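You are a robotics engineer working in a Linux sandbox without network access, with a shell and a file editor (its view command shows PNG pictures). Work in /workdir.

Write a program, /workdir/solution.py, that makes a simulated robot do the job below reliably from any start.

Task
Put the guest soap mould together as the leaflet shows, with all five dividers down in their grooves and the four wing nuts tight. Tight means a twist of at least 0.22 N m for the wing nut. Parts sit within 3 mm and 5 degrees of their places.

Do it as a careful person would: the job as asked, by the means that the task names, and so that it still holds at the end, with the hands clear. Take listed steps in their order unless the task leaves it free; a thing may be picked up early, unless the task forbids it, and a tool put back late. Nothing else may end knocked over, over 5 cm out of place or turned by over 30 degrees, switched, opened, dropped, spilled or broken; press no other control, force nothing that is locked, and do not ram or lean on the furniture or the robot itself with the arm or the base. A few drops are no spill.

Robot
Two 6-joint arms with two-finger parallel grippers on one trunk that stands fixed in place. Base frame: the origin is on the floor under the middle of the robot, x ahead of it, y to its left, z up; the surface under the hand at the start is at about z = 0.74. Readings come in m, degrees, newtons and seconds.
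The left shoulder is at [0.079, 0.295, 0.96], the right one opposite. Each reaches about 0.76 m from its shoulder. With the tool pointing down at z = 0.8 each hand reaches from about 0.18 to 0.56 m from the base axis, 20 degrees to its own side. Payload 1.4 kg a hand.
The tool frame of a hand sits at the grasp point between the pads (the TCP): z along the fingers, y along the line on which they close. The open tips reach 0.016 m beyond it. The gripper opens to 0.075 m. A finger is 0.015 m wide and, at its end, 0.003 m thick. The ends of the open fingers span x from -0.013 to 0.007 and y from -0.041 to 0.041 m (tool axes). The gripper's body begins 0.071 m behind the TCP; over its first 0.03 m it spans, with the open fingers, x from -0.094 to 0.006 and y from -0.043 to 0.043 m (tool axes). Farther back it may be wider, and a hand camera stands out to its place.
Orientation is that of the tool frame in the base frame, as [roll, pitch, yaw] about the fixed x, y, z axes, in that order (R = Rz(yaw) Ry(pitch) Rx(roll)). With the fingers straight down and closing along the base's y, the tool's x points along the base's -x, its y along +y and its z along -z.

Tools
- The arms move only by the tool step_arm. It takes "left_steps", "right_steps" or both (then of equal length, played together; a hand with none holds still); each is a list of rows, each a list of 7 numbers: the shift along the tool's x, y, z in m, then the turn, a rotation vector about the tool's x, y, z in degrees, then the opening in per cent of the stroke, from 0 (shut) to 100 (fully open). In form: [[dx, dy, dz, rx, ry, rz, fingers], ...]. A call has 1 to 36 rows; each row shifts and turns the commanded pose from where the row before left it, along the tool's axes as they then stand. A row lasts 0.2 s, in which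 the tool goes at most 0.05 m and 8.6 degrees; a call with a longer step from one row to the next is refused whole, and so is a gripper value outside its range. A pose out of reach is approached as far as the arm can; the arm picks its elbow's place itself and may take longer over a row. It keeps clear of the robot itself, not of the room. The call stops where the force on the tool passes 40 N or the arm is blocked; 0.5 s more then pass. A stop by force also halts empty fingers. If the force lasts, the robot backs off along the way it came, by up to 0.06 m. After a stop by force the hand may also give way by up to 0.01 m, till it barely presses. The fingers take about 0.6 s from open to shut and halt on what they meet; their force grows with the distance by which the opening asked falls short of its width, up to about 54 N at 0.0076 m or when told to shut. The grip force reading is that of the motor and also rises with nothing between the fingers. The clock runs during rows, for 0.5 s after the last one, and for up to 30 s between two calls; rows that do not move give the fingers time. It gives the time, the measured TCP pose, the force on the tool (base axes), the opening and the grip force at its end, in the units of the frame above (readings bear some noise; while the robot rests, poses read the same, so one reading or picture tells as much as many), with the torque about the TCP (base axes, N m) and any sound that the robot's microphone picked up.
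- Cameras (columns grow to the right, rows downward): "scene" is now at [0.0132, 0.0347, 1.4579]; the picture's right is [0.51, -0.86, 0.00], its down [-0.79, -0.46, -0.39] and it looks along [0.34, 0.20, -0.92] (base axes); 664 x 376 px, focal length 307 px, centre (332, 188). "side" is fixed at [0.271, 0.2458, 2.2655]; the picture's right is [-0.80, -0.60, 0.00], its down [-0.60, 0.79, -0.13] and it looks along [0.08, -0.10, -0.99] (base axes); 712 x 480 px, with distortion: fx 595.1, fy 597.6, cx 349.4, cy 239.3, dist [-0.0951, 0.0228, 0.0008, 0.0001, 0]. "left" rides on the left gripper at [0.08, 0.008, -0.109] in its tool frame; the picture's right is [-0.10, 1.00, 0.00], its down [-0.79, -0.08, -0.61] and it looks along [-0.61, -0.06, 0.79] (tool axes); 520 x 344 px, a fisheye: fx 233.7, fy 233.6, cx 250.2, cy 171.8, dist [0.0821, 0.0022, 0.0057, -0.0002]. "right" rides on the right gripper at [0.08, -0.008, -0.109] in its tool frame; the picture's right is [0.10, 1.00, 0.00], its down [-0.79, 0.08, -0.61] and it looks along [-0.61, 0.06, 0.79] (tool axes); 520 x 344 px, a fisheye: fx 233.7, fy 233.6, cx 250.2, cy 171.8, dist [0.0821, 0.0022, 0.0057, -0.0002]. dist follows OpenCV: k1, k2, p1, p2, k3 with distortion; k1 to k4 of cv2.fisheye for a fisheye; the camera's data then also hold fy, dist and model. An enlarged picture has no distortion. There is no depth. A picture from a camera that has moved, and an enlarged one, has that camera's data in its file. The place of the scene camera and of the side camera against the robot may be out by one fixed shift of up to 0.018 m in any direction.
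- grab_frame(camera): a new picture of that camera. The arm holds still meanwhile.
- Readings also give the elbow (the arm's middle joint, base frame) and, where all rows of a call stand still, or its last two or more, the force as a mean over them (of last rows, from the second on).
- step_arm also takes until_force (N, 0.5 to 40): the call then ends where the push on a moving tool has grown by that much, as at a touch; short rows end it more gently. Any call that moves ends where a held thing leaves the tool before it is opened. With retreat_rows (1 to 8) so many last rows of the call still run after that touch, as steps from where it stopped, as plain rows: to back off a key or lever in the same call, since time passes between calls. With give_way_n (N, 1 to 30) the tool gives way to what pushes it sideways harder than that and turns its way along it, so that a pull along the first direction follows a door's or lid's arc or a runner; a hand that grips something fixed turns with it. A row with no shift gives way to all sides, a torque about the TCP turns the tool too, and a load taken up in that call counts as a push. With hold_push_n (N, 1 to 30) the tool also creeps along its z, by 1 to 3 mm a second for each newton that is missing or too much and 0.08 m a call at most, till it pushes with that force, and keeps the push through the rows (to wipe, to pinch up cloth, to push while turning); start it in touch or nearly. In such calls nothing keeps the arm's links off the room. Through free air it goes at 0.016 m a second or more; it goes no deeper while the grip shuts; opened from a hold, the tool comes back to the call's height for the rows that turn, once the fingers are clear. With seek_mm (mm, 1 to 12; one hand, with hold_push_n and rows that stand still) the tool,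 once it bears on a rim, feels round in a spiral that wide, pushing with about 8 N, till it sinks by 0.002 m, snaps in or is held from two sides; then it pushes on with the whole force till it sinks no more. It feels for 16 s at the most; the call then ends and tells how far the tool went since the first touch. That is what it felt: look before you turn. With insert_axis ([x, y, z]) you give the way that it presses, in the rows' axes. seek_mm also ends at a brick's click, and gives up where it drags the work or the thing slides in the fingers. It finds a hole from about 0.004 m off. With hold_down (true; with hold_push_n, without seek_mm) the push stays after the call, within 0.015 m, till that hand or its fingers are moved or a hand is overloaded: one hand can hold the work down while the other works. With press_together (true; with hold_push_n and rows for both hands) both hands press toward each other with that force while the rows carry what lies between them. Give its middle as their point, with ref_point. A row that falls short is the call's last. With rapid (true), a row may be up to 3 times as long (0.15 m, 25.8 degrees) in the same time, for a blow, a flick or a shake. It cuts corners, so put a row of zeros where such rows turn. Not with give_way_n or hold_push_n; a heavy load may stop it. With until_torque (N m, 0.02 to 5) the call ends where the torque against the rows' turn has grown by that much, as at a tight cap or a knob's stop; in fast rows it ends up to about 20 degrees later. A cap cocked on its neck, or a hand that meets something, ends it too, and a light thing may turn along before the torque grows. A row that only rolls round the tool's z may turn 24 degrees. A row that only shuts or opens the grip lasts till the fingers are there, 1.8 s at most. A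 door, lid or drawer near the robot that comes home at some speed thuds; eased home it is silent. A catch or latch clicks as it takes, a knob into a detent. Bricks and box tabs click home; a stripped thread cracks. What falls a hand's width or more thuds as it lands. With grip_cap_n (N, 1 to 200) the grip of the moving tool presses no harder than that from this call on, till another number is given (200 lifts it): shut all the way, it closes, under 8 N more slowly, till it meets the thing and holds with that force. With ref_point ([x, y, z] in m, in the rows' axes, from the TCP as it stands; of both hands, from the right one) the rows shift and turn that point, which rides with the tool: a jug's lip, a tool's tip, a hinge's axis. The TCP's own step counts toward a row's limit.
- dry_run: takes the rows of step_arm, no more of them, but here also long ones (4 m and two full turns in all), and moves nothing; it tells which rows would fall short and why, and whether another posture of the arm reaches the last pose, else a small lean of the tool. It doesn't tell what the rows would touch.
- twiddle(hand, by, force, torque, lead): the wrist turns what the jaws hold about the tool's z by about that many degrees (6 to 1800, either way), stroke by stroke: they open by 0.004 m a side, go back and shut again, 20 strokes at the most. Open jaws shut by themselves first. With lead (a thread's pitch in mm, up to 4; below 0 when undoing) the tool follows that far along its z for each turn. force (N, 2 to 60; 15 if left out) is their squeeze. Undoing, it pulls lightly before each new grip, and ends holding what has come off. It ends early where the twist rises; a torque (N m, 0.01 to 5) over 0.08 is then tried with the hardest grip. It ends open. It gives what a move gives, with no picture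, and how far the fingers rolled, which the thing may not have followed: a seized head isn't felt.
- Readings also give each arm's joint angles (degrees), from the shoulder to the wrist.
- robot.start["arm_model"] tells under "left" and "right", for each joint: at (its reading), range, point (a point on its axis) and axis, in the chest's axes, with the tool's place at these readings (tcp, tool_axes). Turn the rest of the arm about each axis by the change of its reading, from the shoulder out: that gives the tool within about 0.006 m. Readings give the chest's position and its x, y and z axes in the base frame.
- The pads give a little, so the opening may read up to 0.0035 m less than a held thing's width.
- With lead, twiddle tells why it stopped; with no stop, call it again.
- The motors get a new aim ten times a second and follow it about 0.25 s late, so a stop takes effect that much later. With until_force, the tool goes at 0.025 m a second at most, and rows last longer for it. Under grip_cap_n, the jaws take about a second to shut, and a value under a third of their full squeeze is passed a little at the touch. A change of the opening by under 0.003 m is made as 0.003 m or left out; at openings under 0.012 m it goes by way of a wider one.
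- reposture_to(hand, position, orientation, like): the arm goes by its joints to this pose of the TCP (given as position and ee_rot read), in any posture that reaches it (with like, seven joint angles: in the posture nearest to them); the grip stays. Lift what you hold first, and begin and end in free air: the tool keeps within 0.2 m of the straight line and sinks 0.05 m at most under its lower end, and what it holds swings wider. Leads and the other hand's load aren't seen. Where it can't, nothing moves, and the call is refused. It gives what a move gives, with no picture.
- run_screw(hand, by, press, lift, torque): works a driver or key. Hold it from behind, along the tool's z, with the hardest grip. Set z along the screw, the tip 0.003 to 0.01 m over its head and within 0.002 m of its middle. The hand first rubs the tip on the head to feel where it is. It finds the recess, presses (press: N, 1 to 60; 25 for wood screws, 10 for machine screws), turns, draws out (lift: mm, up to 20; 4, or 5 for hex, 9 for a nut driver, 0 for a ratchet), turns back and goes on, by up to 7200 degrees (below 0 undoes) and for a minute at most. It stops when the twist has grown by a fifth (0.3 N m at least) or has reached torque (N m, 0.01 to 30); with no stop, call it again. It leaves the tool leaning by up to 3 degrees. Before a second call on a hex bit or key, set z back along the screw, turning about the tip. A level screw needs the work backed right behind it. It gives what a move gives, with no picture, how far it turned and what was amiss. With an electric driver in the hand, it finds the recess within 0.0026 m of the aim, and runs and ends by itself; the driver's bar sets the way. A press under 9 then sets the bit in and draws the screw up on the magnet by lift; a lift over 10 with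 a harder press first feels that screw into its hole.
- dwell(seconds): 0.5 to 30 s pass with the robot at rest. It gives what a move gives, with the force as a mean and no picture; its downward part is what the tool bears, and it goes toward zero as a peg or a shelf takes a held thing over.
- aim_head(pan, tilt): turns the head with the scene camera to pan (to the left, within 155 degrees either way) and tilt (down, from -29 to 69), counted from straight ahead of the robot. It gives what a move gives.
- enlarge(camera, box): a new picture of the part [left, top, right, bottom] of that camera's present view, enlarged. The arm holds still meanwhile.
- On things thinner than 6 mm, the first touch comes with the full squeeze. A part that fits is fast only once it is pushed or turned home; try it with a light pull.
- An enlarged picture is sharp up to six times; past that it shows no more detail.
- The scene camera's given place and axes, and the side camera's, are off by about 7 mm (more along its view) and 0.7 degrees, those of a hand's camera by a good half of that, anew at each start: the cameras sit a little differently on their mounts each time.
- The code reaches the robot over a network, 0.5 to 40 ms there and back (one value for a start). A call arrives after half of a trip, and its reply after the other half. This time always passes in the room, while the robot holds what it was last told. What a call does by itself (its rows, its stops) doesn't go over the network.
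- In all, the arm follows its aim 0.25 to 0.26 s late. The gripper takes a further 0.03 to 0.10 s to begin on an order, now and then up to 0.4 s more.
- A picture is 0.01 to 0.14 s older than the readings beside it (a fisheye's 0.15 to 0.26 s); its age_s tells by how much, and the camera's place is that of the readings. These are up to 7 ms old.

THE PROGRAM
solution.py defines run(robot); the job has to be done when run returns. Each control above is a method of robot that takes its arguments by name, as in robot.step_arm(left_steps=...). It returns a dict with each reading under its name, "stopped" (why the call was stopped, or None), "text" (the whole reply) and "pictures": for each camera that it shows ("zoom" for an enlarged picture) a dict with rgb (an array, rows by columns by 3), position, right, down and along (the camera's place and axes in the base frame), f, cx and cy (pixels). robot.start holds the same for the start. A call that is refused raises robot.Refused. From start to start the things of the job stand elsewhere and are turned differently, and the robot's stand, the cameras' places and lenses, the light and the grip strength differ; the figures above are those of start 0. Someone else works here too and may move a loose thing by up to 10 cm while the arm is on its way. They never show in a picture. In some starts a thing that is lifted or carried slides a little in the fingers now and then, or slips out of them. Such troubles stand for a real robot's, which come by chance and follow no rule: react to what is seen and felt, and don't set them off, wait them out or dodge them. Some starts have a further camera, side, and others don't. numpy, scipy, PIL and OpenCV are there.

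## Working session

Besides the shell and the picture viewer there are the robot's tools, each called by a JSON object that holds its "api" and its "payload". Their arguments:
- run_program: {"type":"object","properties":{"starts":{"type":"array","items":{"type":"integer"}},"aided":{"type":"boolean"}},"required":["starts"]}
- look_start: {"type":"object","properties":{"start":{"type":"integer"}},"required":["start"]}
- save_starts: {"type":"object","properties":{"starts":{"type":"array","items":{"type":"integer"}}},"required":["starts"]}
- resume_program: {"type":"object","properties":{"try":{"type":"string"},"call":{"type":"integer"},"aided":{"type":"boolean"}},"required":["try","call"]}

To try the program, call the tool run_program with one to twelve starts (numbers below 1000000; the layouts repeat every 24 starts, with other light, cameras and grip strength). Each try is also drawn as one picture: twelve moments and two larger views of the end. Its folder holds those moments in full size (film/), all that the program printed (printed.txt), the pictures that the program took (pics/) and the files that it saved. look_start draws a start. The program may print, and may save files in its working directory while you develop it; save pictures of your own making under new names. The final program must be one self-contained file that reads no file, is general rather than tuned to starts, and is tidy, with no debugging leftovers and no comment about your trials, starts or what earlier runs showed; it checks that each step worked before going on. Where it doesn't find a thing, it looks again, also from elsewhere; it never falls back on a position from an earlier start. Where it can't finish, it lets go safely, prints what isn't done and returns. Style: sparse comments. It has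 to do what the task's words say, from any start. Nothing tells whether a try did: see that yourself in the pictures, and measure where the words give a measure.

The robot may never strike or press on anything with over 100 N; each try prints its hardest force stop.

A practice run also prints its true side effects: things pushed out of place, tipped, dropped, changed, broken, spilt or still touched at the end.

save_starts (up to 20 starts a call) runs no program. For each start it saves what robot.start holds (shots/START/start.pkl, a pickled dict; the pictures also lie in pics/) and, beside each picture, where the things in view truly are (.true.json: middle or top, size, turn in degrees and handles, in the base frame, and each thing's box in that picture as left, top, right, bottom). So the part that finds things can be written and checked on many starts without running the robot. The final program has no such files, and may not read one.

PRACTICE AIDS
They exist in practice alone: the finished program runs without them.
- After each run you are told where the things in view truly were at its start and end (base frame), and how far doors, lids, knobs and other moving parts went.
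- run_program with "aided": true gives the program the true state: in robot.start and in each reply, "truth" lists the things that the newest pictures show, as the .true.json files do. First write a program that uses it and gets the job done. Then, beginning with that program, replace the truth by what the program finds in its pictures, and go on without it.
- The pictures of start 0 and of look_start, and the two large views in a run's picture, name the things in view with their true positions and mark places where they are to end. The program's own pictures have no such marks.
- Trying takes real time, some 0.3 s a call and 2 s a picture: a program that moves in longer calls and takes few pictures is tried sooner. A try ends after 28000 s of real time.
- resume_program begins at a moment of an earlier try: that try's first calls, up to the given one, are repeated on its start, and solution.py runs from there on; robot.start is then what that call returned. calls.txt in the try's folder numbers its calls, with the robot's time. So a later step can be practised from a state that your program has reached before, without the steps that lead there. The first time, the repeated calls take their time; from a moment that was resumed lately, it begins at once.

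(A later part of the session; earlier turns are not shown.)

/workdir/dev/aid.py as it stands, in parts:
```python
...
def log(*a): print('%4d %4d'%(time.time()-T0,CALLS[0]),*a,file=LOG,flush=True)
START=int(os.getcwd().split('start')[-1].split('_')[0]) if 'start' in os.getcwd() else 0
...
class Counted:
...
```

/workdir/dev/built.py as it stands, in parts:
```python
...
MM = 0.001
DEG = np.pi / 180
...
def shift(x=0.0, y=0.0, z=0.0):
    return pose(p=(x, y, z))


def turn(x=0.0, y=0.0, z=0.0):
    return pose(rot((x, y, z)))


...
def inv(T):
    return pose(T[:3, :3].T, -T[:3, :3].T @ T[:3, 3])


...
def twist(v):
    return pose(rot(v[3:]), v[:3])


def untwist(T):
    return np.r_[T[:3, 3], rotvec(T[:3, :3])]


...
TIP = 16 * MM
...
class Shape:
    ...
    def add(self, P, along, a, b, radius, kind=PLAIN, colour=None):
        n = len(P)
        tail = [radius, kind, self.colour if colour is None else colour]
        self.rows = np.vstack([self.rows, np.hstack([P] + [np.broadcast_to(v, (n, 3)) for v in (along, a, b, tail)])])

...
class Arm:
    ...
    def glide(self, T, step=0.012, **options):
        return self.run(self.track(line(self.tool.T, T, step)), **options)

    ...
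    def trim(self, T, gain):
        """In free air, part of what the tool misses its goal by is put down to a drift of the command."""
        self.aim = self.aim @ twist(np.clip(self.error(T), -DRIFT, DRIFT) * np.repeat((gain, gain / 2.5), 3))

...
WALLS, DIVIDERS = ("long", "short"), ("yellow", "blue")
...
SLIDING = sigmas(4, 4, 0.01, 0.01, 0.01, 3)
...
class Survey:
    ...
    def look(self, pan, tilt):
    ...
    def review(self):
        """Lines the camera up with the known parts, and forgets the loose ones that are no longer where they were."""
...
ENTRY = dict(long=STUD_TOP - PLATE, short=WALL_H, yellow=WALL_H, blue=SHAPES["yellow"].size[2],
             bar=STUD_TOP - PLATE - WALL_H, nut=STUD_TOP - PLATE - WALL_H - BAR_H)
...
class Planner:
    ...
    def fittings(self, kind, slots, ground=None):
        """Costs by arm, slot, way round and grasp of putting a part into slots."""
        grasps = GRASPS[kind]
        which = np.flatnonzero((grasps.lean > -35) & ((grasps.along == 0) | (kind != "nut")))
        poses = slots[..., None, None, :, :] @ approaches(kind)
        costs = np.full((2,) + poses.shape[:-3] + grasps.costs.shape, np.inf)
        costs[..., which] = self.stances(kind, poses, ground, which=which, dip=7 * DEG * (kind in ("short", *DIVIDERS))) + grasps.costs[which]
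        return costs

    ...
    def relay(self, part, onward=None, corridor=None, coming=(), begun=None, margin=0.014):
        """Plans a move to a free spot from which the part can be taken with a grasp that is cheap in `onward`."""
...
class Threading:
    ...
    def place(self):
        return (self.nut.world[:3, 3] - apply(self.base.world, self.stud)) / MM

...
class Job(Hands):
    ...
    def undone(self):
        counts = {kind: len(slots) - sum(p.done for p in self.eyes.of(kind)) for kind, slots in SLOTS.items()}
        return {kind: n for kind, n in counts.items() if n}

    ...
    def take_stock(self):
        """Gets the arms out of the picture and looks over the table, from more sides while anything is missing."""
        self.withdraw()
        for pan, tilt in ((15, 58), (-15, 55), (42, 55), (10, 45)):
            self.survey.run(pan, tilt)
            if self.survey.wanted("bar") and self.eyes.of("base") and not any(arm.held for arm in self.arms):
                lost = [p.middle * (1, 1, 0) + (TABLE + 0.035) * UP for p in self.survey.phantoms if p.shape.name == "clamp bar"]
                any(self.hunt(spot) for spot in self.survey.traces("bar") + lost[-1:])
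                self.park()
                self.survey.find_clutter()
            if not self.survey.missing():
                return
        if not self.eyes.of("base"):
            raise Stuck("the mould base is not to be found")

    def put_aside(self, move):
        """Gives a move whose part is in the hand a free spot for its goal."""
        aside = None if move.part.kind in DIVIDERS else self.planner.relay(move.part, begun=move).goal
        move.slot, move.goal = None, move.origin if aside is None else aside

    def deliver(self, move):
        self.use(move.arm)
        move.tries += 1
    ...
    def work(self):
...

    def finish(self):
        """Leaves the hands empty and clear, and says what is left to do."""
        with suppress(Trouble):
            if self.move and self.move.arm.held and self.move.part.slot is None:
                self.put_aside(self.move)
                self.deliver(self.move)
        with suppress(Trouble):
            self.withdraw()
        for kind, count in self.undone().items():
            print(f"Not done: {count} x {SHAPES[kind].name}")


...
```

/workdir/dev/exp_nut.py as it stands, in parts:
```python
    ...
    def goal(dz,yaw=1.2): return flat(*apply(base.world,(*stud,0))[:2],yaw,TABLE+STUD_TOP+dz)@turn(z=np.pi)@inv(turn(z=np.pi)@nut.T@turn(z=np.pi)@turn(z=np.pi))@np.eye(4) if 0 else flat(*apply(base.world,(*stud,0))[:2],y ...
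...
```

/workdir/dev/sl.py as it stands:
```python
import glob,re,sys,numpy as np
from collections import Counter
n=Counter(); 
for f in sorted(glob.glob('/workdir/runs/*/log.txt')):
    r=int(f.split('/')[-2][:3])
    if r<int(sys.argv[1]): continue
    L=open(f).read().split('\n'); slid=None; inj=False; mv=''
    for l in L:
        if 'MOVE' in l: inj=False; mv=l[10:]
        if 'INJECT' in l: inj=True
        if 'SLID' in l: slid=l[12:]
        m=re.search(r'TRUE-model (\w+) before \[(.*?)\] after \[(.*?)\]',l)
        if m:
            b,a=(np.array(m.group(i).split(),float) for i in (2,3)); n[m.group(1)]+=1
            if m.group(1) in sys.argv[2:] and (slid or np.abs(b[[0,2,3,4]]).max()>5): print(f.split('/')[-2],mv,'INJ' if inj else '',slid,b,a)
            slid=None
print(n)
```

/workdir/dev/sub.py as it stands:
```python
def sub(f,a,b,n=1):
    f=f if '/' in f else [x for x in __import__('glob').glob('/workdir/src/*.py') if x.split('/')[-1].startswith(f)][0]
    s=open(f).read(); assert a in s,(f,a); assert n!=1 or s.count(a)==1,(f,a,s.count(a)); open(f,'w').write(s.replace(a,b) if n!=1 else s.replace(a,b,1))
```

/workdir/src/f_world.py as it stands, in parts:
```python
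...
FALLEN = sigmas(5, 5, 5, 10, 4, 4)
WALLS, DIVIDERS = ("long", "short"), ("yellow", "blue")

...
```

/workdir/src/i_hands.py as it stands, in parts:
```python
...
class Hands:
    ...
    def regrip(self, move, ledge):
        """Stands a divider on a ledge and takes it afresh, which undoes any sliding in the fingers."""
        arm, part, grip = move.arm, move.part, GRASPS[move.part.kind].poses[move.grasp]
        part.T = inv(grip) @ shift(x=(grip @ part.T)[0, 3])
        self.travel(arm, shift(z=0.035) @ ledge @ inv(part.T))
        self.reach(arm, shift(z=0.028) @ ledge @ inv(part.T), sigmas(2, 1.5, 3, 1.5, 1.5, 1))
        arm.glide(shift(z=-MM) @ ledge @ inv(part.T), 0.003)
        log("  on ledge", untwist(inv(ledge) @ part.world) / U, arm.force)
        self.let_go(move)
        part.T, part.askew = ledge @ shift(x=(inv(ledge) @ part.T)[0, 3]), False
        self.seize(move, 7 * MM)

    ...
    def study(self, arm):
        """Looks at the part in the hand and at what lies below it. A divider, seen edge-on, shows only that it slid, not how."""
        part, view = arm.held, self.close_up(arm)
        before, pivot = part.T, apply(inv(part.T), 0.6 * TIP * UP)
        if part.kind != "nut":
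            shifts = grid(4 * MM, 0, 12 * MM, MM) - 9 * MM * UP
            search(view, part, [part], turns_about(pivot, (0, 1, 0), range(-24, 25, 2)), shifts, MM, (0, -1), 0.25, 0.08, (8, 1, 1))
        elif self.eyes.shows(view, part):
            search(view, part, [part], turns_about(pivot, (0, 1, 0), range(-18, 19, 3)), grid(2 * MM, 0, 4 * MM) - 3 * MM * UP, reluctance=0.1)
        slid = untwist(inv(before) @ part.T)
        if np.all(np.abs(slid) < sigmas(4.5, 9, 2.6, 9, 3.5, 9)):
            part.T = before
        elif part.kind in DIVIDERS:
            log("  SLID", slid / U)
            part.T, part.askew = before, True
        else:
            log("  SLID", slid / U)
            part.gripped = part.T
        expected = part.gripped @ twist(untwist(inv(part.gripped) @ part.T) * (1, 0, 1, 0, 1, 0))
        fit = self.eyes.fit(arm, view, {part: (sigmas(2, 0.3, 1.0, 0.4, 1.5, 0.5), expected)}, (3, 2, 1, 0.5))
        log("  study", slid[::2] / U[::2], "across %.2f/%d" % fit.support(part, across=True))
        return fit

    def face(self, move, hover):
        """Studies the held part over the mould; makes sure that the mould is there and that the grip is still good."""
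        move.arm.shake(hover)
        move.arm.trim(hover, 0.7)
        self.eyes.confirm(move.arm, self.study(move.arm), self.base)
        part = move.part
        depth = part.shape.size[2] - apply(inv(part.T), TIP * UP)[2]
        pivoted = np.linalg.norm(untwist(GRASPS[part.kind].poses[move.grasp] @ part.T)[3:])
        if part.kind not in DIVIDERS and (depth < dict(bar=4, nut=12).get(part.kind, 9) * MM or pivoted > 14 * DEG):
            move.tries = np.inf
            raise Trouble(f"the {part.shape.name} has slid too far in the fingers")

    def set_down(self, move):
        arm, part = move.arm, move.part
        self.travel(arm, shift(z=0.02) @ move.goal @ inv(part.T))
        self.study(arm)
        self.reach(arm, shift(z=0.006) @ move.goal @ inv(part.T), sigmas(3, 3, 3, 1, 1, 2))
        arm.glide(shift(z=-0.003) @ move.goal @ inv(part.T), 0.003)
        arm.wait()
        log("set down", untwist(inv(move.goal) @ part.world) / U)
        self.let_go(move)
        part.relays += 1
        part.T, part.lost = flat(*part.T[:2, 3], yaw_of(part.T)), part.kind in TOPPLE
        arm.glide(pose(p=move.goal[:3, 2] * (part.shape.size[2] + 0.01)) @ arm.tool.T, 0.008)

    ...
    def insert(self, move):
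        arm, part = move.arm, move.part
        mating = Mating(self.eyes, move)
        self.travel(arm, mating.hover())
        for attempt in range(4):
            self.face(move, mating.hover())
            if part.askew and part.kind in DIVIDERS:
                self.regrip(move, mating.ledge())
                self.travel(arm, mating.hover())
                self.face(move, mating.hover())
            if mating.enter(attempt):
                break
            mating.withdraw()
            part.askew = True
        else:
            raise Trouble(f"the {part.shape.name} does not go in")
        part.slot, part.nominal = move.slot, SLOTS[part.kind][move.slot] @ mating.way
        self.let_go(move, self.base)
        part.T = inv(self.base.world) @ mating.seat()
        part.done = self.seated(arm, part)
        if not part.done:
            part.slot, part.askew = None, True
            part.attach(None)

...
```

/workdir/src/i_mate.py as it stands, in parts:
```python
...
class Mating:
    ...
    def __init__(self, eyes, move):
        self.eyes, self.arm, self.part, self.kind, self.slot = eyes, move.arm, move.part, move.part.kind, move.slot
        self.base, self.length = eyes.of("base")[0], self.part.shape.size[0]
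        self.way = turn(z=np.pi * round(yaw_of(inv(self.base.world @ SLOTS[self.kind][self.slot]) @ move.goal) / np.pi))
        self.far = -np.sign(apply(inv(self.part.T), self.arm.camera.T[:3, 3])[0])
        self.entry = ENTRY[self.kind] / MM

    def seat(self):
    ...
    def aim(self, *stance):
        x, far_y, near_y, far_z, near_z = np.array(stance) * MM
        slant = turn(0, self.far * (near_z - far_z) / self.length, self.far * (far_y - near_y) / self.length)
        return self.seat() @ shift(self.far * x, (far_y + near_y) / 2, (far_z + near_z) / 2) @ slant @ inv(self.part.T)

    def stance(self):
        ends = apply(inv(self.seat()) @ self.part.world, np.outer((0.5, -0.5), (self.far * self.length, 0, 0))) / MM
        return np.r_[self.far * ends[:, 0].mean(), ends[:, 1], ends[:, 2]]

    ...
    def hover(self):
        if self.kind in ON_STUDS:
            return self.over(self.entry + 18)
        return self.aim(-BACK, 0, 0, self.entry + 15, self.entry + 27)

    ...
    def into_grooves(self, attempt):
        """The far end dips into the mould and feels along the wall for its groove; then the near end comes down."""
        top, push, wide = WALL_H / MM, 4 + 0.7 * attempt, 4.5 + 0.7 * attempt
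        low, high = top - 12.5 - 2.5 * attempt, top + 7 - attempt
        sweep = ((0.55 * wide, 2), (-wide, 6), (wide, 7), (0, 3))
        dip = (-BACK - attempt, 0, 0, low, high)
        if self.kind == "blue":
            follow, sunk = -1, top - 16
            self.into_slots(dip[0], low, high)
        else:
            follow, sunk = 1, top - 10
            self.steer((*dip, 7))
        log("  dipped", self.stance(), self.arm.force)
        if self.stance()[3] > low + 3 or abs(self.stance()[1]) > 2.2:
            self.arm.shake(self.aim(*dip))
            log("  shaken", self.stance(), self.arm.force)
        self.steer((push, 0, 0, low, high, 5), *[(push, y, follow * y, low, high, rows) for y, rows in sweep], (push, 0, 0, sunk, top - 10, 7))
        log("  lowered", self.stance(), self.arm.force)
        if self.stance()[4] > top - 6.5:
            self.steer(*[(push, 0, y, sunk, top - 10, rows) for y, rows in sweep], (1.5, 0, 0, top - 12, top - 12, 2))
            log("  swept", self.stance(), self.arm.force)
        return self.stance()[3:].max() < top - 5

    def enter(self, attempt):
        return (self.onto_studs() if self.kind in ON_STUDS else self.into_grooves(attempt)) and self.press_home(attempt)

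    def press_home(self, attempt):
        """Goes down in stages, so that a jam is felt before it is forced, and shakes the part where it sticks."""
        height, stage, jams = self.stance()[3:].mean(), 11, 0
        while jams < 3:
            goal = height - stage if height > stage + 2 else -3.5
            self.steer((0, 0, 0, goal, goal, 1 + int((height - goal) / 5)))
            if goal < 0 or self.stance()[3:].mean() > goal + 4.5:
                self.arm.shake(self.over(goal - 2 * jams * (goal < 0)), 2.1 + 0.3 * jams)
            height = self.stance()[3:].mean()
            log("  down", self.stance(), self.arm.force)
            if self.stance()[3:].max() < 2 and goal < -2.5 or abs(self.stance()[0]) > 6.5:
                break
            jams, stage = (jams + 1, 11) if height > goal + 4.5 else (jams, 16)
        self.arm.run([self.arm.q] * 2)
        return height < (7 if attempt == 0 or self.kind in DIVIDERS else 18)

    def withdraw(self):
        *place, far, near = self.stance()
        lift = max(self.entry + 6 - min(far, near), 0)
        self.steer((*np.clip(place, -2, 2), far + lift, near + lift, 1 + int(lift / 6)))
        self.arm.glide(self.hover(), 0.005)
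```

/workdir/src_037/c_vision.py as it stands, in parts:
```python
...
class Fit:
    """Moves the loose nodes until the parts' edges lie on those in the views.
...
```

View /workdir/pics/m.jpg

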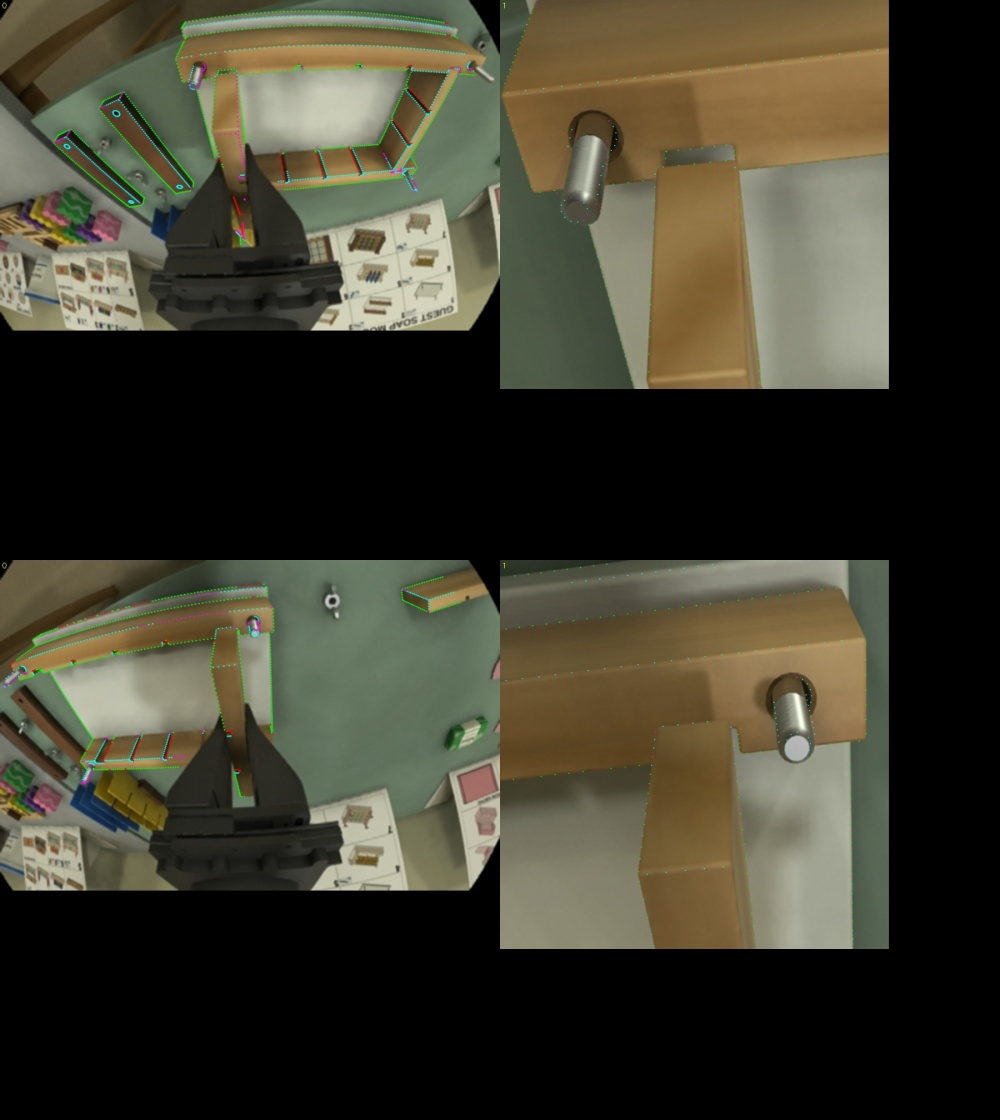

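```bash
cd /workdir && python3 dev/sl.py 30 yellow blue | grep -v INJ | cut -c1-200 | tail -22; for f in runs/03[89]_start*/log.txt; do awk -v f=$f '/MOVE/{m=$0} /over slots/{print substr(f,6,12), substr(m,16,28)} m~/blue/&&/over slots|dipped|shaken|lowered|swept/{print "      " substr($0,12,80)}' $f; done | head -150
```

```text
035_start63 MOVE blue>1 r c3.9 dx44 l-34  None [-3.3 -0.7  3.4  5.6  1.8  4.   5.9] [-3.6 -0.7  3.4  5.5  2.   4.   5.8]
035_start65 MOVE yellow>1 r c0.2 dx26 l-10  SLID [ 1. -0. -3.  0.  0.  0.] [-1.2  0.5  1.9  2.8  2.1  4.   4.3] [-2.1  0.4  5.1  6.5  4.8  4.   4.7]
035_start65 MOVE blue>1 r c1.3 dx0 l-18  SLID [-2.85 -0.   -6.23  0.    4.   -0.  ] [-4.4 -0.8  3.   0.1  6.2  8.   5.1] [-3.7 -1.1  8.9 10.8  7.6  8.   9.3]
035_start65 MOVE blue>1 r c1.3 dx0 l-18  None [-2.8 -0.7  8.7 11.   7.3  4.   5.4] [-2.8 -0.8  8.6 10.9  7.3  4.   5.3]
035_start65 MOVE blue>1 r c1.3 dx0 l-18  None [-2.7 -1.5  8.7 10.2  7.3  4.   5.6] [-2.7 -1.4  8.6 10.   7.3  4.   5.5]
035_start65 MOVE blue>1 r c1.3 dx0 l-18  None [-3.1  0.1  9.4 10.6  7.2  4.   5.3] [-3.1  0.   9.3 10.5  7.2  4.   5.2]
035_start65 MOVE blue>1 r c1.3 dx0 l-18  None [-2.4 -0.9  8.7  9.6  7.6  4.   5.1] [-2.3 -0.9  8.6  9.5  7.6  4.   5. ]
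036_start71 MOVE yellow>0 r c0.3 dx14 l-18  SLID [-1.06 -0.   -3.47 -0.    2.   -0.  ] [  0.1   0.6  -5.5 -11.   -0.    8.    4.1] [ 0.7  0.8 -1.7 -3.4 -0.1  8.   6.7]
036_start87 MOVE yellow>1 l c1.0 dx26 l-26  SLID [-1.02  0.   -5.94 -0.    2.    0.  ] [ 0.1 -0.5  1.7  2.9 -0.4  3.   3.9] [-2.5 -0.3  7.4 11.8  2.5  3.   5.9]
038_start104 MOVE yellow>1 r c0.3 dx14 l-18  SLID [ -0.1   -0.   -14.03   0.     4.    -0.  ] [-1.7  0.7 -0.7 -3.8  2.5  6.   4.4] [-4.5  0.2 12.8 16.1 10.4  6.   8.4]
038_start104 MOVE yellow>0 r c0.4 dx26 l-18  SLID [ -2.25   0.   -15.02   0.     4.     0.  ] [-5.8  1.1 -0.2 -1.4  2.9  6.   4. ] [-6.4  0.5 14.3 19.4 11.7  6.   8.1]
038_start104 MOVE blue>0 r c2.2 dx0 l-18  SLID [ -0.65  -0.   -10.13   0.     4.    -0.  ] [-3.5  0.4  1.4 -1.   4.3  8.   5.4] [-5.2 -0.1 11.1 13.5 10.   8.   9.4]
038_start96 MOVE yellow>1 r c0.0 dx14 l-10  SLID [  3.55   0.   -17.64  -0.   -12.    -0.  ] [ 0.5  0.9 -0.7 -2.  -0.5  5.   4.3] [ 3.5  1.4 16.4 18.1 14.3  5.   6.2]
038_start96 MOVE yellow>1 r c0.0 dx14 l-10  None [ 2.2  1.  15.8 -0.7 31.  15.   3.6] [ 2.   0.9 15.3  1.  28.  15.   5.1]
038_start96 MOVE yellow>0 r c0.2 dx14 l-18  SLID [  3.97   0.   -19.84   0.    -4.    -0.  ] [ 0.2  0.4  0.7 -0.2  1.5  5.   4. ] [-3.2  0.7 20.4 15.2 25.7  5.   1.2]
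038_start96 MOVE blue>1 r c1.1 dx0 l-10  SLID [ 2.  0. -8.  0.  0.  0.] [-0.7  0.   1.7  2.2  0.9  4.   4.8] [-2.8 -0.   9.5 10.2  8.9  4.   4.8]
038_start96 MOVE blue>1 r c1.1 dx0 l-10  None [-1.2  0.4  9.3 10.2  8.3  5.   6. ] [-1.1  0.4  9.1  9.8  8.2  5.   5.8]
038_start96 MOVE blue>1 r c1.1 dx0 l-10  None [-1.5 -0.2  9.1  9.8  8.3  5.   5.8] [-1.4 -0.2  8.9  9.5  8.2  5.   5.7]
039_start106 MOVE yellow>0 l c0.0 dx14 l-10  None [-0.9  1.1 -2.8  2.6 -8.2  1.   4.1] [-1.9  1.1 -2.7  0.2 -5.7  1.   2.4]
039_start96 MOVE yellow>1 r c0.1 dx14 l-10  SLID [  0.87  -0.   -17.16  -0.   -10.     0.  ] [0.3 0.2 1.5 0.6 1.4 5.  4.6] [0.6 0.3 1.9 0.4 2.3 5.  4.1]
039_start96 MOVE yellow>1 r c0.1 dx14 l-10  SLID [  2.92  -0.   -18.11  -0.   -10.     0.  ] [ 0.1 -0.1  1.6  3.7 -0.5  3.   4.5] [-0.   0.1  1.9  3.9 -0.1  3.   4.4]
Counter({'nut': 222, 'blue': 155, 'bar': 127, 'long': 104, 'short': 86, 'yellow': 80})
038_start104 blue>1 r c1.6 dx44 l-18
       over slots [-11.68  -0.03  -0.68  48.4   67.73]
       dipped [-10.33   0.35   0.17  31.06  49.91] [ 0.8 -0.1  0.3]
       lowered [ 2.47 -0.24  0.15 25.81 33.23] [ 0.9  1.  -0.1]
038_start104 blue>0 r c2.2 dx0 l-18
       over slots [-9.78 -1.2  -0.21 49.25 68.31]
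       dipped [-11.22   0.16  -0.18  30.25  49.52] [-0.3 -0.3  0.3]
       lowered [ 5.37  0.72  0.69 28.74 33.89] [2.5 2.  0.8]
038_start104 blue>2 r c1.6 dx44 l-18
       over slots [-11.59  -0.29  -0.25  49.14  68.36]
       dipped [-11.52  -0.33  -0.66  28.39  47.87] [-2.9 -2.6 -0.5]
       lowered [ 3.41 -0.09  0.29 24.77 31.19] [ 0.3  0.1 -0.5]
038_start106 blue>1 r c1.2 dx0 l-10
       over slots [-10.34   0.21   0.19  46.13  65.83]
       dipped [-10.69  -0.07  -0.16  31.54  51.06] [-0.6 -1.1  0.3]
       lowered [ 1.11 -0.37 -0.14 25.83 34.02] [2.1 2.9 0.2]
038_start106 blue>0 r c1.5 dx0 l-18
       over slots [-10.32   0.44   0.49  46.9   66.56]
       dipped [-7.62  3.68  3.56 44.73 62.38] [0.1 1.1 6.3]
       shaken [-7.1   4.6   4.08 45.5  62.53] [1.7 2.  4.9]
       lowered [ 2.9   5.65  4.79 41.76 46.64] [-2.7 -1.9  1.2]
       swept [ 2.38  6.13  5.8  42.69 41.36] [1.2 3.1 3. ]
038_start106 blue>0 r c1.5 dx0 l-18
       over slots [-12.69  -1.05  -0.76  45.8   67.47]
       dipped [-9.84  0.24  0.34 27.8  47.67] [-0.8  0.1 -0.2]
       lowered [ 1.3   0.02 -0.35 23.85 31.96] [1.7 2.8 0.2]
038_start106 blue>2 r c2.6 dx44 l-26
       over slots [-9.7   0.29  0.28 50.11 68.74]
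       dipped [-10.43  -0.     0.03  29.04  48.29] [0.1 1.3 0.9]
       lowered [ 1.39  1.27  0.34 34.96 42.6 ] [1.3 2.  3. ]
       swept [ 0.02  2.43  2.88 39.56 41.14] [0.7 2.5 3.4]
038_start106 blue>2 r c2.6 dx44 l-26
       over slots [-11.27  -0.43  -0.3   46.47  67.26]
       dipped [-11.06   0.29   0.42  26.92  47.86] [0.  1.6 0.3]
       lowered [ 2.45 -0.01 -0.8  22.92 30.64] [ 1.3  3.7 -0.5]
038_start107 blue>1 r c1.1 dx0 l-10
       over slots [-9.92  0.23  0.28 49.86 69.05]
       dipped [-10.16   0.4    0.27  29.64  48.78] [0.3 0.  0. ]
       lowered [ 1.26 -0.96 -0.31 23.36 31.56] [ 2.2  2.8 -0.7]
038_start107 blue>0 r c1.2 dx0 l-10
       over slots [-9.3   0.19  0.58 49.56 68.65]
       dipped [-12.22  -0.84  -0.87  25.71  46.02] [-1.  -1.2 -0.2]
       lowered [ 1.42 -1.58 -1.63 24.03 32.04] [ 2.2  1.9 -0.3]
038_start107 blue>2 r c1.8 dx0 l-18
       over slots [-11.04  -1.09  -0.74  47.38  67.26]
       dipped [-11.18  -0.41  -0.46  30.18  50.04] [ 2.5  1.6 -0.1]
       lowered [ 1.41 -0.13 -0.48 24.91 32.54] [ 0.4 -0.1  0. ]
038_start96/ blue>1 r c1.1 dx0 l-10
       over slots [-8.97  0.71  0.46 59.84 77.36]
       dipped [-8.02  2.11  1.35 57.07 73.2 ] [ 1.6  0.  14.9]
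       shaken [-7.06  2.21  2.12 57.49 73.83] [ 0.3 -0.4  9.8]
       lowered [ 0.56 -0.31 -0.13 59.29 64.89] [-1.5 -1.9 10.9]
       swept [ 1.15  0.28  0.37 37.85 38.41] [1.2 1.1 5.9]
038_start96/ blue>1 r c1.1 dx0 l-10
       over slots [-8.62  1.01  0.76 51.42 70.15]
       dipped [-8.19  3.18  2.46 49.06 66.8 ] [ 1.9 -0.4 10.1]
       shaken [-6.79  2.72  2.35 49.42 66.45] [ 0.1 -1.3  6.7]
       lowered [-0.09  0.95  0.56 51.89 58.68] [ 0.2 -0.3  9.4]
       swept [ 1.58  1.37  1.03 54.69 53.62] [ 1.7  0.4 10. ]
038_start96/ blue>1 r c1.1 dx0 l-10
       over slots [-11.58   0.31   0.12  50.57  72.7 ]
       dipped [-10.96   2.     0.78  48.19  68.01] [-1.2 -3.   9.7]
       shaken [-9.94  1.5   1.72 48.71 68.27] [ 0.4 -0.6 10.4]
       lowered [-1.74 -0.03 -0.65 51.31 58.52] [ 1.   0.6 11.3]
       swept [ 0.42 -0.13  0.01 53.56 53.09] [ 0.2 -0.4 10.5]
038_start96/ blue>1 r c1.1 dx0 l-10
       over slots [-12.68   1.05   0.6   50.4   73.5 ]
       dipped [-11.43   2.45   1.49  48.06  69.25] [ 2.5 -0.2 12.7]
       shaken [-10.     1.72   1.15  48.21  68.82] [-1.  -2.1  8.7]
       lowered [-1.24 -0.31 -0.99 51.52 58.44] [ 0.   0.2 11. ]
       swept [ 0.64 -0.12 -0.29 53.94 53.36] [-0.1 -0.8 10.7]
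039_start106 blue>1 r c1.2 dx0 l-10
       over slots [-9.76  1.    0.79 50.75 70.05]
       dipped [-11.25  -0.96  -1.01  28.63  48.38] [-1.4 -2.6 -0.8]
       lowered [ 1.3  -0.13 -0.19 27.78 35.36] [-0.3 -0.9 -0.2]
039_start106 blue>0 r c1.4 dx0 l-18
       over slots [-10.71   0.51   0.51  50.33  69.54]
       dipped [-10.78  -0.19  -0.52  27.89  47.29] [ 0.1  0.5 -0.5]
       lowered [ 0.1   0.6  -0.28 22.51 30.76] [1.8 1.8 0.4]
039_start106 blue>2 r c2.3 dx44 l-26
       over slots [-10.5   -0.31  -0.24  48.33  67.92]
       dipped [-10.27  -0.07   0.15  28.77  48.32] [-2.6 -4.8 -1. ]
       lowered [ 2.65  1.93  1.11 34.46 41.57] [1.9 2.9 3.1]
       swept [ 2.7   2.6   3.36 40.05 40.14] [ 1.4  1.8 -0.2]
039_start106 blue>2 r c2.3 dx44 l-26
       over slots [-11.23   0.81   0.77  49.54  70.5 ]
       dipped [-10.35   0.78   1.21  27.61  47.92] [-0.2  0.1  0.5]
       lowered [ 1.36  0.37 -0.24 21.36 29.28] [ 0.4  0.2 -0.6]
039_start107 blue>1 r c1.1 dx0 l-10
       over slots [-9.43  0.17  0.08 51.12 70.07]
       dipped [-11.54  -0.22  -0.46  27.06  46.71] [-3.1 -3.3 -0.3]
       lowered [ 0.97 -0.74 -0.96 23.07 30.5 ] [-0.1 -0.7 -0.1]
039_start107 blue>0 r c1.3 dx0 l-18
       over slots [-10.75  -0.08  -0.18  48.71  68.16]
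       dipped [-9.33  1.47  0.96 32.   50.82] [-0.2 -0.4  0.5]
       lowered [ 1.85  0.07 -0.5  23.41 31.37] [ 1.   1.7 -0.3]
039_start107 blue>2 r c2.4 dx0 l-26
       over slots [-10.36   1.09   0.89  49.35  68.76]
       dipped [-11.54  -1.47  -1.45  26.46  46.33] [-0.7 -3.  -0.4]
       lowered [ 0.87 -0.28 -0.65 22.74 30.28] [-0.3  1.6  0. ]
039_start96/ blue>1 r c1.3 dx0 l-18
       over slots [-11.56   0.76   0.43  49.18  68.73]
       dipped [-8.76  3.48  2.45 43.9  60.91] [0.8 0.1 7.1]
       shaken [-6.37  2.9   2.22 44.23 60.55] [-2.5 -2.5  0.7]
       lowered [ 0.82  1.98  1.52 40.6  46.81] [0.1 0.7 5.4]
       swept [ 0.48  1.85  1.96 40.95 40.63] [0.  0.8 4.1]
039_start96/ blue>1 r c1.3 dx0 l-18
       over slots [-12.27  -0.27  -0.34  46.47  67.68]
       dipped [-9.94  2.43  1.75 43.11 61.95] [0.7 0.6 7.7]
       shaken [-5.93  4.01  3.54 43.35 60.43] [-0.3 -1.7  2.6]
       lowered [ 3.84  3.94  3.6  40.88 46.64] [-0.4 -0.3  4.6]
       swept [ 3.77  4.1   3.98 41.14 39.74] [0.7 1.5 3.4]
039_start96/ blue>1 r c1.3 dx0 l-18
       over slots [-11.96  -0.03   0.23  49.84  72.06]
       dipped [-9.52  2.56  1.79 29.   50.25] [-0.7  0.4  0.7]
       shaken [-11.67   0.3    0.05  23.33  45.78] [ 1.2  0.5 -0.5]
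       lowered [ 1.97  1.38  1.3  32.48 40.88] [2.9 2.4 4.8]
       swept [ 2.06  1.85  2.78 39.27 39.9 ] [3.2 3.  4.8]
039_start96/ blue>1 r c1.3 dx0 l-18
       over slots [-15.12  -0.8   -0.86  44.15  68.91]
       dipped [-12.89   1.08   0.75  25.66  48.79] [-0.1 -0.1  0.5]
       shaken [-12.96  -0.01  -0.48  22.99  46.96] [ 0.3 -0.2 -0.7]
       lowered [ 1.79  2.07  1.76 32.02 40.75] [0.6 1.1 4.3]
       swept [ 2.14  0.64  0.97 30.91 31.52] [2.5 2.9 0.1]
039_start96/ blue>0 r c1.6 dx0 l-18
       over slots [-10.43   0.16   0.01  50.    68.37]
       dipped [-13.38  -0.54  -0.9   24.89  44.96] [-0.8  0.6 -0.2]
       lowered [ 1.76 -0.17 -0.62 20.1  27.41] [ 2.3  2.7 -1. ]
039_start96/ blue>2 r c2.5 dx-7 l-26
       over slots [-10.81  -0.57  -0.36  49.14  68.68]
       dipped [-12.01   0.2   -0.11  23.28  43.16] [-0.3 -0.2  1.5]
       lowered [ 0.9   1.45  0.54 22.96 30.26] [ 2.5  3.6 -0.3]
```

```bash
cd /workdir && python3 - <<'EOF'
exec(open('/workdir/dev/sub.py').read())
sub('f_w','''WALLS, DIVIDERS = ("long", "short"), ("yellow", "blue")''','''WALLS, DIVIDERS, IN_GROOVES = ("long", "short"), ("yellow", "blue"), ("short", "yellow", "blue")''')
sub('h_p','''(kind in ("short", *DIVIDERS))''','''(kind in IN_GROOVES)''')
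sub('i_h','''A divider, seen edge-on, shows only that it slid, not how."""''','''A thin part, seen edge-on, shows only that it slid, not how."""''')
sub('i_h','''        elif part.kind in DIVIDERS:
            log("  SLID", slid / U)''','''        elif part.kind in IN_GROOVES:
            log("  SLID", slid / U)''')
sub('i_h','''        if part.kind not in DIVIDERS and (depth <''','''        if part.kind not in IN_GROOVES and (depth <''')
sub('i_h','''        part.T, part.askew = ledge @ shift(x=(inv(ledge) @ part.T)[0, 3]), False
''','''        part.T, part.askew = ledge @ shift(*(inv(ledge) @ part.T)[:2, 3]), False
        arm.glide(part.world @ grip, 0.003)
''')
sub('i_h','''        part.relays += 1
''','''        part.relays, part.askew = part.relays + 1, False
''')
sub('j_j','''    def put_aside(self, move):
        """Gives a move whose part is in the hand a free spot for its goal."""
        aside = None if move.part.kind in DIVIDERS else self.planner.relay(move.part, begun=move).goal
        move.slot, move.goal = None, move.origin if aside is None else aside

''','')
sub('i_h','''    def set_down(self, move):
''','''    def put_aside(self, move):
        """Gives a move whose part is in the hand a free spot for its goal."""
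        aside = None if move.part.kind in DIVIDERS else self.planner.relay(move.part, begun=move).goal
        move.slot, move.goal = None, move.origin if aside is None else aside

    def set_down(self, move):
''')
sub('i_h','''                self.face(move, mating.hover())
            if mating.enter(attempt):''','''                self.face(move, mating.hover())
            elif part.askew and part.kind == "short" and part.relays < 3:
                self.put_aside(move)
                return self.set_down(move)
            if mating.enter(attempt):''')
sub('i_m','''        self.entry = ENTRY[self.kind] / MM
''','''        self.entry, self.bias = ENTRY[self.kind] / MM, 0.0
''')
sub('i_m','''        x, far_y, near_y, far_z, near_z = np.array(stance) * MM
''','''        x, far_y, near_y, far_z, near_z = np.add(stance, (0, self.bias, self.bias, 0, 0)) * MM
''')
sub('i_m','''            log("  shaken", self.stance(), self.arm.force)
''','''            log("  shaken", self.stance(), self.arm.force)
            if self.stance()[3] > top:
                return False
''')
sub('i_m','''        height, stage, jams = self.stance()[3:].mean(), 11, 0
''','''        height, stage, jams, self.bias = self.stance()[3:].mean(), 11, 0, 0.0
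''')
sub('i_m','''    def withdraw(self):
        *place, far, near = self.stance()
''','''    def withdraw(self):
        """Comes up for another attempt, which will lean against the way that the soft arm swerved in this one."""
        *place, far, near = self.stance()
        if self.kind in IN_GROOVES:
            self.bias = np.clip(self.bias - 0.4 * np.mean(place[1:]), -1.5, 1.5)
''')
sub('i_m','''(7 if attempt == 0 or self.kind in DIVIDERS else 18)''','''(7 if attempt == 0 or self.kind in IN_GROOVES else 18)''')
EOF
python3 dev/build.py; sed -n '/^class Survey/,$p' src/g_survey.py
```

```text
never used: ['WHITE']
undefined: set() lines 2560 longest 155
class Survey:
    """Finds the parts, the table top and what else stands on it."""

    def __init__(self, eyes):
        self.eyes, self.parts = eyes, eyes.parts
        self.mount, self.head, self.phantoms = np.eye(4), None, []

    def look(self, pan, tilt):
        if self.head != (pan, tilt):
            self.eyes.robot.aim_head(pan=pan, tilt=tilt)
            self.head = pan, tilt
        whole = self.eyes.picture("scene")
        w, h = whole.size // 3
        canvas = np.zeros((3 * whole.size[1], 3 * whole.size[0], 3), np.float32)
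        focal, centre = 3 * whole.focal, 3 * whole.centre + 1
        for box in [(i * w, j * h, i * w + w + 1, j * h + h + 1) for j in range(3) for i in range(3)]:
            tile = self.eyes.robot.enlarge(camera="scene", box=[int(v) for v in box])["pictures"]["zoom"]
            k = focal[0] / tile["f"]
            M = np.c_[k * np.eye(2), centre - k * (np.array([tile["cx"], tile["cy"]]) - 0.5)]
            cv2.warpAffine(tile["rgb"].astype(np.float32), M, canvas.shape[1::-1], canvas, cv2.INTER_LINEAR, cv2.BORDER_TRANSPARENT)
        self.picture = Picture(dict(tile, rgb=canvas, f=focal[0], cx=centre[0] + 0.5, cy=centre[1] + 0.5), whole.hue)
        self.camera = Node(whole.given @ self.mount)
        self.view = View(self.camera, [self.picture], [frozen(body) for arm in self.eyes.arms for body in arm.bodies])

    def pixels(self, X):
        return self.picture.project(apply(inv(self.camera.T), X))

    def from_above(self, image, z):
        uv = self.pixels(np.dstack([CELLS, np.full(CELLS.shape[:2], TABLE + z)])).astype(np.float32)
        return cv2.remap(image, uv[..., 0], uv[..., 1], cv2.INTER_LINEAR)

    def colours(self, z):
        return self.picture.classify(self.from_above(self.picture.rgb, z))

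    def footprints(self, colour, low, high):
        """Where an upright column of this colour could stand, apart from the parts already found."""
        colours = [YELLOW, WOOD] if colour == YELLOW else [colour]
        field = np.min([self.colours(z)[..., colours].sum(-1) for z in np.linspace(low, high, 2 + int((high - low) / 0.014))], 0)
        for part in self.parts:
            paint(field, apply(part.world, part.shape.hull.corners), 0.0)
        return field * self.table

    def find_table(self):
        green = cv2.morphologyEx((self.colours(0)[..., GREEN] > 0.6).astype(np.uint8), cv2.MORPH_OPEN, disc(5 * MM))
        count, labels, stats, _ = cv2.connectedComponentsWithStats(cv2.dilate(green, disc(14 * MM)))
        if count < 2:
            raise Trouble("the table is not in view")
        spots = CELLS[(labels == 1 + stats[1:, cv2.CC_STAT_AREA].argmax()) & (green > 0)]
        self.table, lower_rim = np.zeros_like(green), np.zeros_like(green)
        paint(self.table, spots, 1)
        paint(lower_rim, spots + 0.035 * (spots - self.camera.T[:2, 3]), 1)
        self.table &= lower_rim

    def match(self, part, reaches=(5, 3, 2, 1)):
        """Fits a part that lies on the table, and tells how well its outline agrees with the picture."""
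        start = part.T
        Fit([self.view], [part], {part: level(part, SLIDING)}, self.parts, reaches)
        found = part.T
        support = Fit([self.view], [part], {part: (level(part, SLIDING + sigmas(0, 0, 12, 0.5, 0.5, 0)), start)}, self.parts, (4, 2, 1)).support(part)[0]
        part.T = found
        return support

    def find(self, kind, strict):
        """Looks for parts of a kind that stand on the table; if strict, only for those that are in plain view."""
        shape = SHAPES[kind]
        length, width, height = shape.size
        field = self.footprints(shape.colour, height - 0.003 if kind == "base" else 0.004, height - 0.003)
        found = []
        for T, score in rectangles(field, length, width):
            part = Part(kind, T)
            support = self.match(part)
            if kind in WALLS and groove_side(self.view, part, self.parts) < 0:
                part.T = part.T @ turn(z=np.pi)
            log("   find", kind, part.middle[:2], "%.2f %.2f %.2f" % (score, support, self.shown(part)))
            if support > 0.35 and not (strict and min(score, support, self.shown(part)) < 0.75):
                found.append((score + support, part))
        self.adopt(kind, found)

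    def adopt(self, kind, found):
        """Takes on the best of the scored finds; those that a close look has failed to confirm before come last."""
        def rank(find):
            return 0.4 * sum(np.linalg.norm(find[1].middle - p.middle) < 0.012 for p in self.phantoms if p.kind == kind) - find[0]

        self.parts += [part for _, part in sorted(found, key=rank)[:self.wanted(kind)]]

    def traces(self, kind):
        """Places where a missing part's colour shows, on the table or above it."""
        shape = SHAPES[kind]
        colour = self.picture.classify(self.picture.rgb, strict=True)[..., shape.colour].copy()
        for part in self.parts:
            if part.shape.colour == shape.colour:
                fill(colour, self.pixels(apply(part.world, part.shape.hull.corners)), 0.0)
        found = rectangles(self.from_above(colour, 0.035) * self.table, 0.8 * shape.size[0], shape.size[1], 2)
        return [T[:3, 3] + 0.035 * UP for T, _ in found]

    def unexplained(self, z):
        """The cells that show neither the table nor a known part."""
        known = np.zeros(self.picture.rgb.shape[:2], np.uint8)
        for part in self.parts:
            for solid in part.shape.solids:
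                fill(known, self.pixels(apply(part.world, solid.corners)), 1)
        known = self.from_above(cv2.dilate(known, np.ones((7, 7), np.uint8)), z)
        return (self.colours(z)[..., GREEN] < 0.35) & (known == 0) & (self.table > 0)

    def find_nuts(self):
        odd = self.unexplained(6 * MM).astype(np.uint8)
        count, labels, stats, _ = cv2.connectedComponentsWithStats(cv2.dilate(odd, disc(2 * MM)))
        found = []
        for i in range(1, count):
            spots = CELLS[(labels == i) & (odd > 0)] if max(stats[i, 2:4]) * CELL < 0.055 else []
            if len(spots) > 12:
                nut = Part("nut", flat(*spots.mean(0), 0))
                score = search(self.view, nut, self.parts, [turn(z=a * DEG) for a in range(0, 180, 10)], grid(0.009, 0.009, 0, MM), MM)
                if score > 0.24:
                    found.append((score + min(len(spots), 50) / 200, nut))
        self.adopt("nut", found)

    def find_rack(self):
        """Any one divider suggests places for the full rack; the best of them is fitted with all five."""
        kinds = ["yellow"] * 2 + ["blue"] * 3
        ys = RACK_PITCH * np.arange(2, -3, -1)
        fields = {kind: self.footprints(SHAPES[kind].colour, 0.024, 0.053) for kind in DIVIDERS}
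        guesses = np.array([T @ turn(z=flip) @ shift(x, -y) for kind, field in fields.items()
                            for T, _ in rectangles(field, *SHAPES[kind].size[:2], 3) for flip in (0, np.pi)
                            for y in ys for x in np.arange(-25, 26) * CELL])
        if not len(guesses):
            return
        rows = [(cv2.dilate(fields[kind], disc(CELL)), SHAPES[kind].size[0] / 2, y) for kind, y in zip(kinds, ys)]
        rows += [(self.colours(0.019)[..., BROWN], 0.035, y - RACK_PITCH / 2) for y in ys[:4]]
        score = 0
        for field, half, y in rows:
            xs = np.r_[np.linspace(-1, 1, 16) * (half - 0.002), np.outer((-1, 1), half + np.array([4, 8, 12]) * MM).ravel()]
            X = guesses[:, None, :3, 3] + np.c_[xs, 0 * xs + y, 0 * xs] @ guesses[:, :3, :3].swapaxes(1, 2)
            score = score + lookup(field, X) @ np.r_[[1 / 16] * 16, [-0.1] * 6]
        if score.max() > 2.5:
            rack = Part("rack", guesses[score.argmax()])
            group = [rack] + [Part(kind, shift(0, y, RACK_FLOOR), rack) for kind, y in zip(kinds, ys)]
            Fit([self.view], group, {rack: SLIDING}, self.parts, (5, 3, 2, 1))
            self.parts += group

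    def align(self):
        """The parts' known sizes and the flat table tell the camera's height and tilt."""
        parts = [p for p in self.parts if p.kind != "nut"]
        loose = {p: level(p, SLIDING * (0.3 if p.parent else 3)) for p in parts}
        loose[self.camera] = level(self.camera, sigmas(0.01, 0.01, 12, 0.8, 0.8, 0.01)), self.picture.given
        Fit([self.view], parts, loose, reaches=(4, 3, 2, 1, 1))

    def find_clutter(self):
        """Heights of everything else: pink card lies flat, small things are low, large ones may stand up steeply."""
        odd = cv2.morphologyEx(self.unexplained(0).astype(np.uint8), cv2.MORPH_OPEN, disc(3 * MM))
        odd = cv2.morphologyEx(odd, cv2.MORPH_CLOSE, disc(8 * MM))
        colours = self.colours(0)
        count, labels, stats, _ = cv2.connectedComponentsWithStats(odd)
        height = np.where(depth_inside(1 - self.table) > 0.04, 0.05, 0.0)
        for i in range(1, count):
            blob = labels == i
            if stats[i, cv2.CC_STAT_AREA] * CELL ** 2 < 0.008:
                height[blob] = 0.035
            else:
                pink = cv2.blur(colours[..., OTHER], (15, 15)) > 0.5
                height[blob] = np.where(pink, 0.008, 0.02 + 3 * depth_inside(blob & ~pink | (self.table == 0)))[blob]
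        x, y = np.moveaxis(CELLS, -1, 0)
        height[(x < PLATFORM[0]) & (np.abs(y) < PLATFORM[1])] = PLATFORM[2] + 0.005 - TABLE
        height[np.hypot(x, y) < 0.06] = 0.7
        for arm in self.eyes.arms:
            height[np.linalg.norm(CELLS - arm.chain.root[:2], axis=-1) < 0.085] = 0.35
        self.clutter = (TABLE + np.minimum(height, 0.7)).astype(np.float32)

    def follow(self, root):
        """Finds the base or the rack again, with what it carries, even if it has been pushed aside."""
        group = [root] + [p for p in self.parts if p.parent is root]
        support = Fit([self.view], group, {root: SLIDING}, self.parts, (4, 2, 1)).support(*group)[0]
        log("  review", root.kind, support)
        if support < 0.55:
            before = root.T
            search(self.view, root, self.parts, turns_about((0, 0, 0), UP, range(-40, 41, 2)), grid(0.12, 0.12, 0, 3 * MM), 3 * MM)
            if Fit([self.view], group, {root: SLIDING}, self.parts, (4, 2, 1)).support(*group)[0] < support + 0.1:
                root.T = before

    def shown(self, part):
        """The share of a part that is in view."""
        X, eye = apply(part.world, part.shape.rows[::4, :3]), self.camera.T[:3, 3]
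        covered = np.any([hidden(p, eye, X, 0.0) for p in self.parts + self.view.hiding if p is not part], 0)
        return np.mean(self.picture.inside(self.pixels(X)) & ~covered)

    def review(self):
        """Lines the camera up with the known parts, and forgets the loose ones that are no longer where they were."""
        loose = [p for p in self.parts if p.parent is None and p.kind not in ("base", "rack")]
        self.phantoms += [p for p in loose if p.lost]
        self.parts[:] = [p for p in self.parts if p not in self.phantoms]
        parts = [p for p in self.parts if p.kind != "nut" and (p.parent is None or isinstance(p.parent, Part))]
        Fit([self.view], parts, {self.camera: level(self.camera, sigmas(3, 3, 3, 0.5, 0.5, 0.5))}, self.parts, (6, 4, 2, 1))
        for root in self.eyes.of("base") + self.eyes.of("rack"):
            self.follow(root)
        for part in loose:
            if part in self.parts and self.shown(part) > 0.6 and (part.kind == "nut" or self.match(part) < 0.55):
                self.parts.remove(part)
        for part in self.parts:
            part.lost = False

    def wanted(self, kind):
        return COUNTS[kind] - sum(p.shape.name == SHAPES[kind].name for p in self.parts)

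    def missing(self):
        return [kind for kind in COUNTS if self.wanted(kind)]

    def run(self, pan=15, tilt=58):
        self.look(pan, tilt)
        first = not self.parts
        if not first:
            self.review()
        self.find_table()
        for kind in self.missing():
            if kind not in ("nut", *DIVIDERS):
                self.find(kind, strict=kind == "bar" and not first)
        if not self.eyes.of("rack"):
            self.find_rack()
        if first and self.parts:
            self.align()
            self.find_table()
        self.mount = inv(self.picture.given) @ self.camera.T
        self.find_nuts()
        self.find_clutter()
```

```bash
cd /workdir && python3 - <<'EOF'
exec(open('/workdir/dev/sub.py').read())
sub('j_j','''    def finish(self):
''','''    def audit(self):
        """Takes a last look at the mould; what does not show in its place counts as not done."""
        placed = [p for p in self.parts if p.done and p.kind != "nut"]
        if placed:
            self.survey.look(15, 58)
            self.survey.review()
            fit = Fit([self.survey.view], placed, {self.base: SLIDING}, self.parts, (2, 1))
            log("AUDIT", *["%s %.2f/%d" % (p.kind, *fit.support(p)) for p in placed])
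            for part in placed:
                support, count = fit.support(part)
                part.done = support > 0.2 or count < 15

    def finish(self):
''')
sub('j_j','''            self.withdraw()
        for kind, count''','''            self.withdraw()
            self.audit()
        for kind, count''')
EOF
python3 dev/build.py; cat > solution.py <<'EOF'
exec(open('/workdir/dev/aid.py').read())
_step=Job.step
def step(self):
    kind=next(iter(self.undone()))
    if kind=='nut': raise SystemExit
    _step(self)
Job.step=step
OFFS={109:[(7,6),(0,0),(0,-9)],110:[(0,10),(0,0),(10,0)]}.get(START,[])
_seize=Hands.seize
def seize(self,move,play):
    part,arm=move.part,move.arm
    z,a=OFFS.pop(0) if OFFS and part.kind=='short' and move.slot is not None else (0,0)
    if z or a:
        T=arm.tool.T
        goal=shift(z=z*MM)@T@shift(z=0.6*TIP)@turn(y=a*DEG)@shift(z=-0.6*TIP)
        arm.glide(goal,0.003); arm.trim(goal,0.7); moved=inv(T)@arm.tool.T
        _seize(self,move,play); log('INJECT offset',z,a,untwist(moved)/U)
        part.T=part.gripped=twist(untwist(moved)*(1,0,1,0,1,0))@part.T
    else: _seize(self,move,play)
Hands.seize=seize
def run(robot):
    job=Job(Counted(robot)); job.PATIENCE=3
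    try:
        try: job.work()
        except SystemExit: pass
        job.finish()
    except Exception: log(traceback.format_exc())
    log('END',job.undone())
EOF
grep -n "def support" -A14 src/c_vision.py
```

```text
never used: ['WHITE']
undefined: set() lines 2572 longest 155
273:    def support(self, *parts, across=False):
274-        """The share of the parts' outline, or of their crosswise edges, that lies on edges of the picture; and how many points do."""
275-        hits = [((m["worth"] > 0.15) & (np.abs(m["error"]) < np.hypot(0.8, 0.5 * MM * m["scale"])))[m["across" if across else "outline"]]
276-                for m in self.matches if m["part"] in parts]
277-        hits = np.concatenate(hits) if hits else np.zeros(0)
278-        return (hits.mean() if len(hits) else 0.0), int(hits.sum())
279-
280-    def doubt(self, node):
281-        k = 6 * self.nodes.index(node)
282-        return self.cov[k:k + 6, k:k + 6]
283-
284-
285-def swing_onto(view, parts, node, span=7 * DEG):
286-    """Turns `node` about the camera so that the parts' outlines meet their colours in the first picture."""
287-    picture, Tc = view.pictures[0], view.camera.world
```

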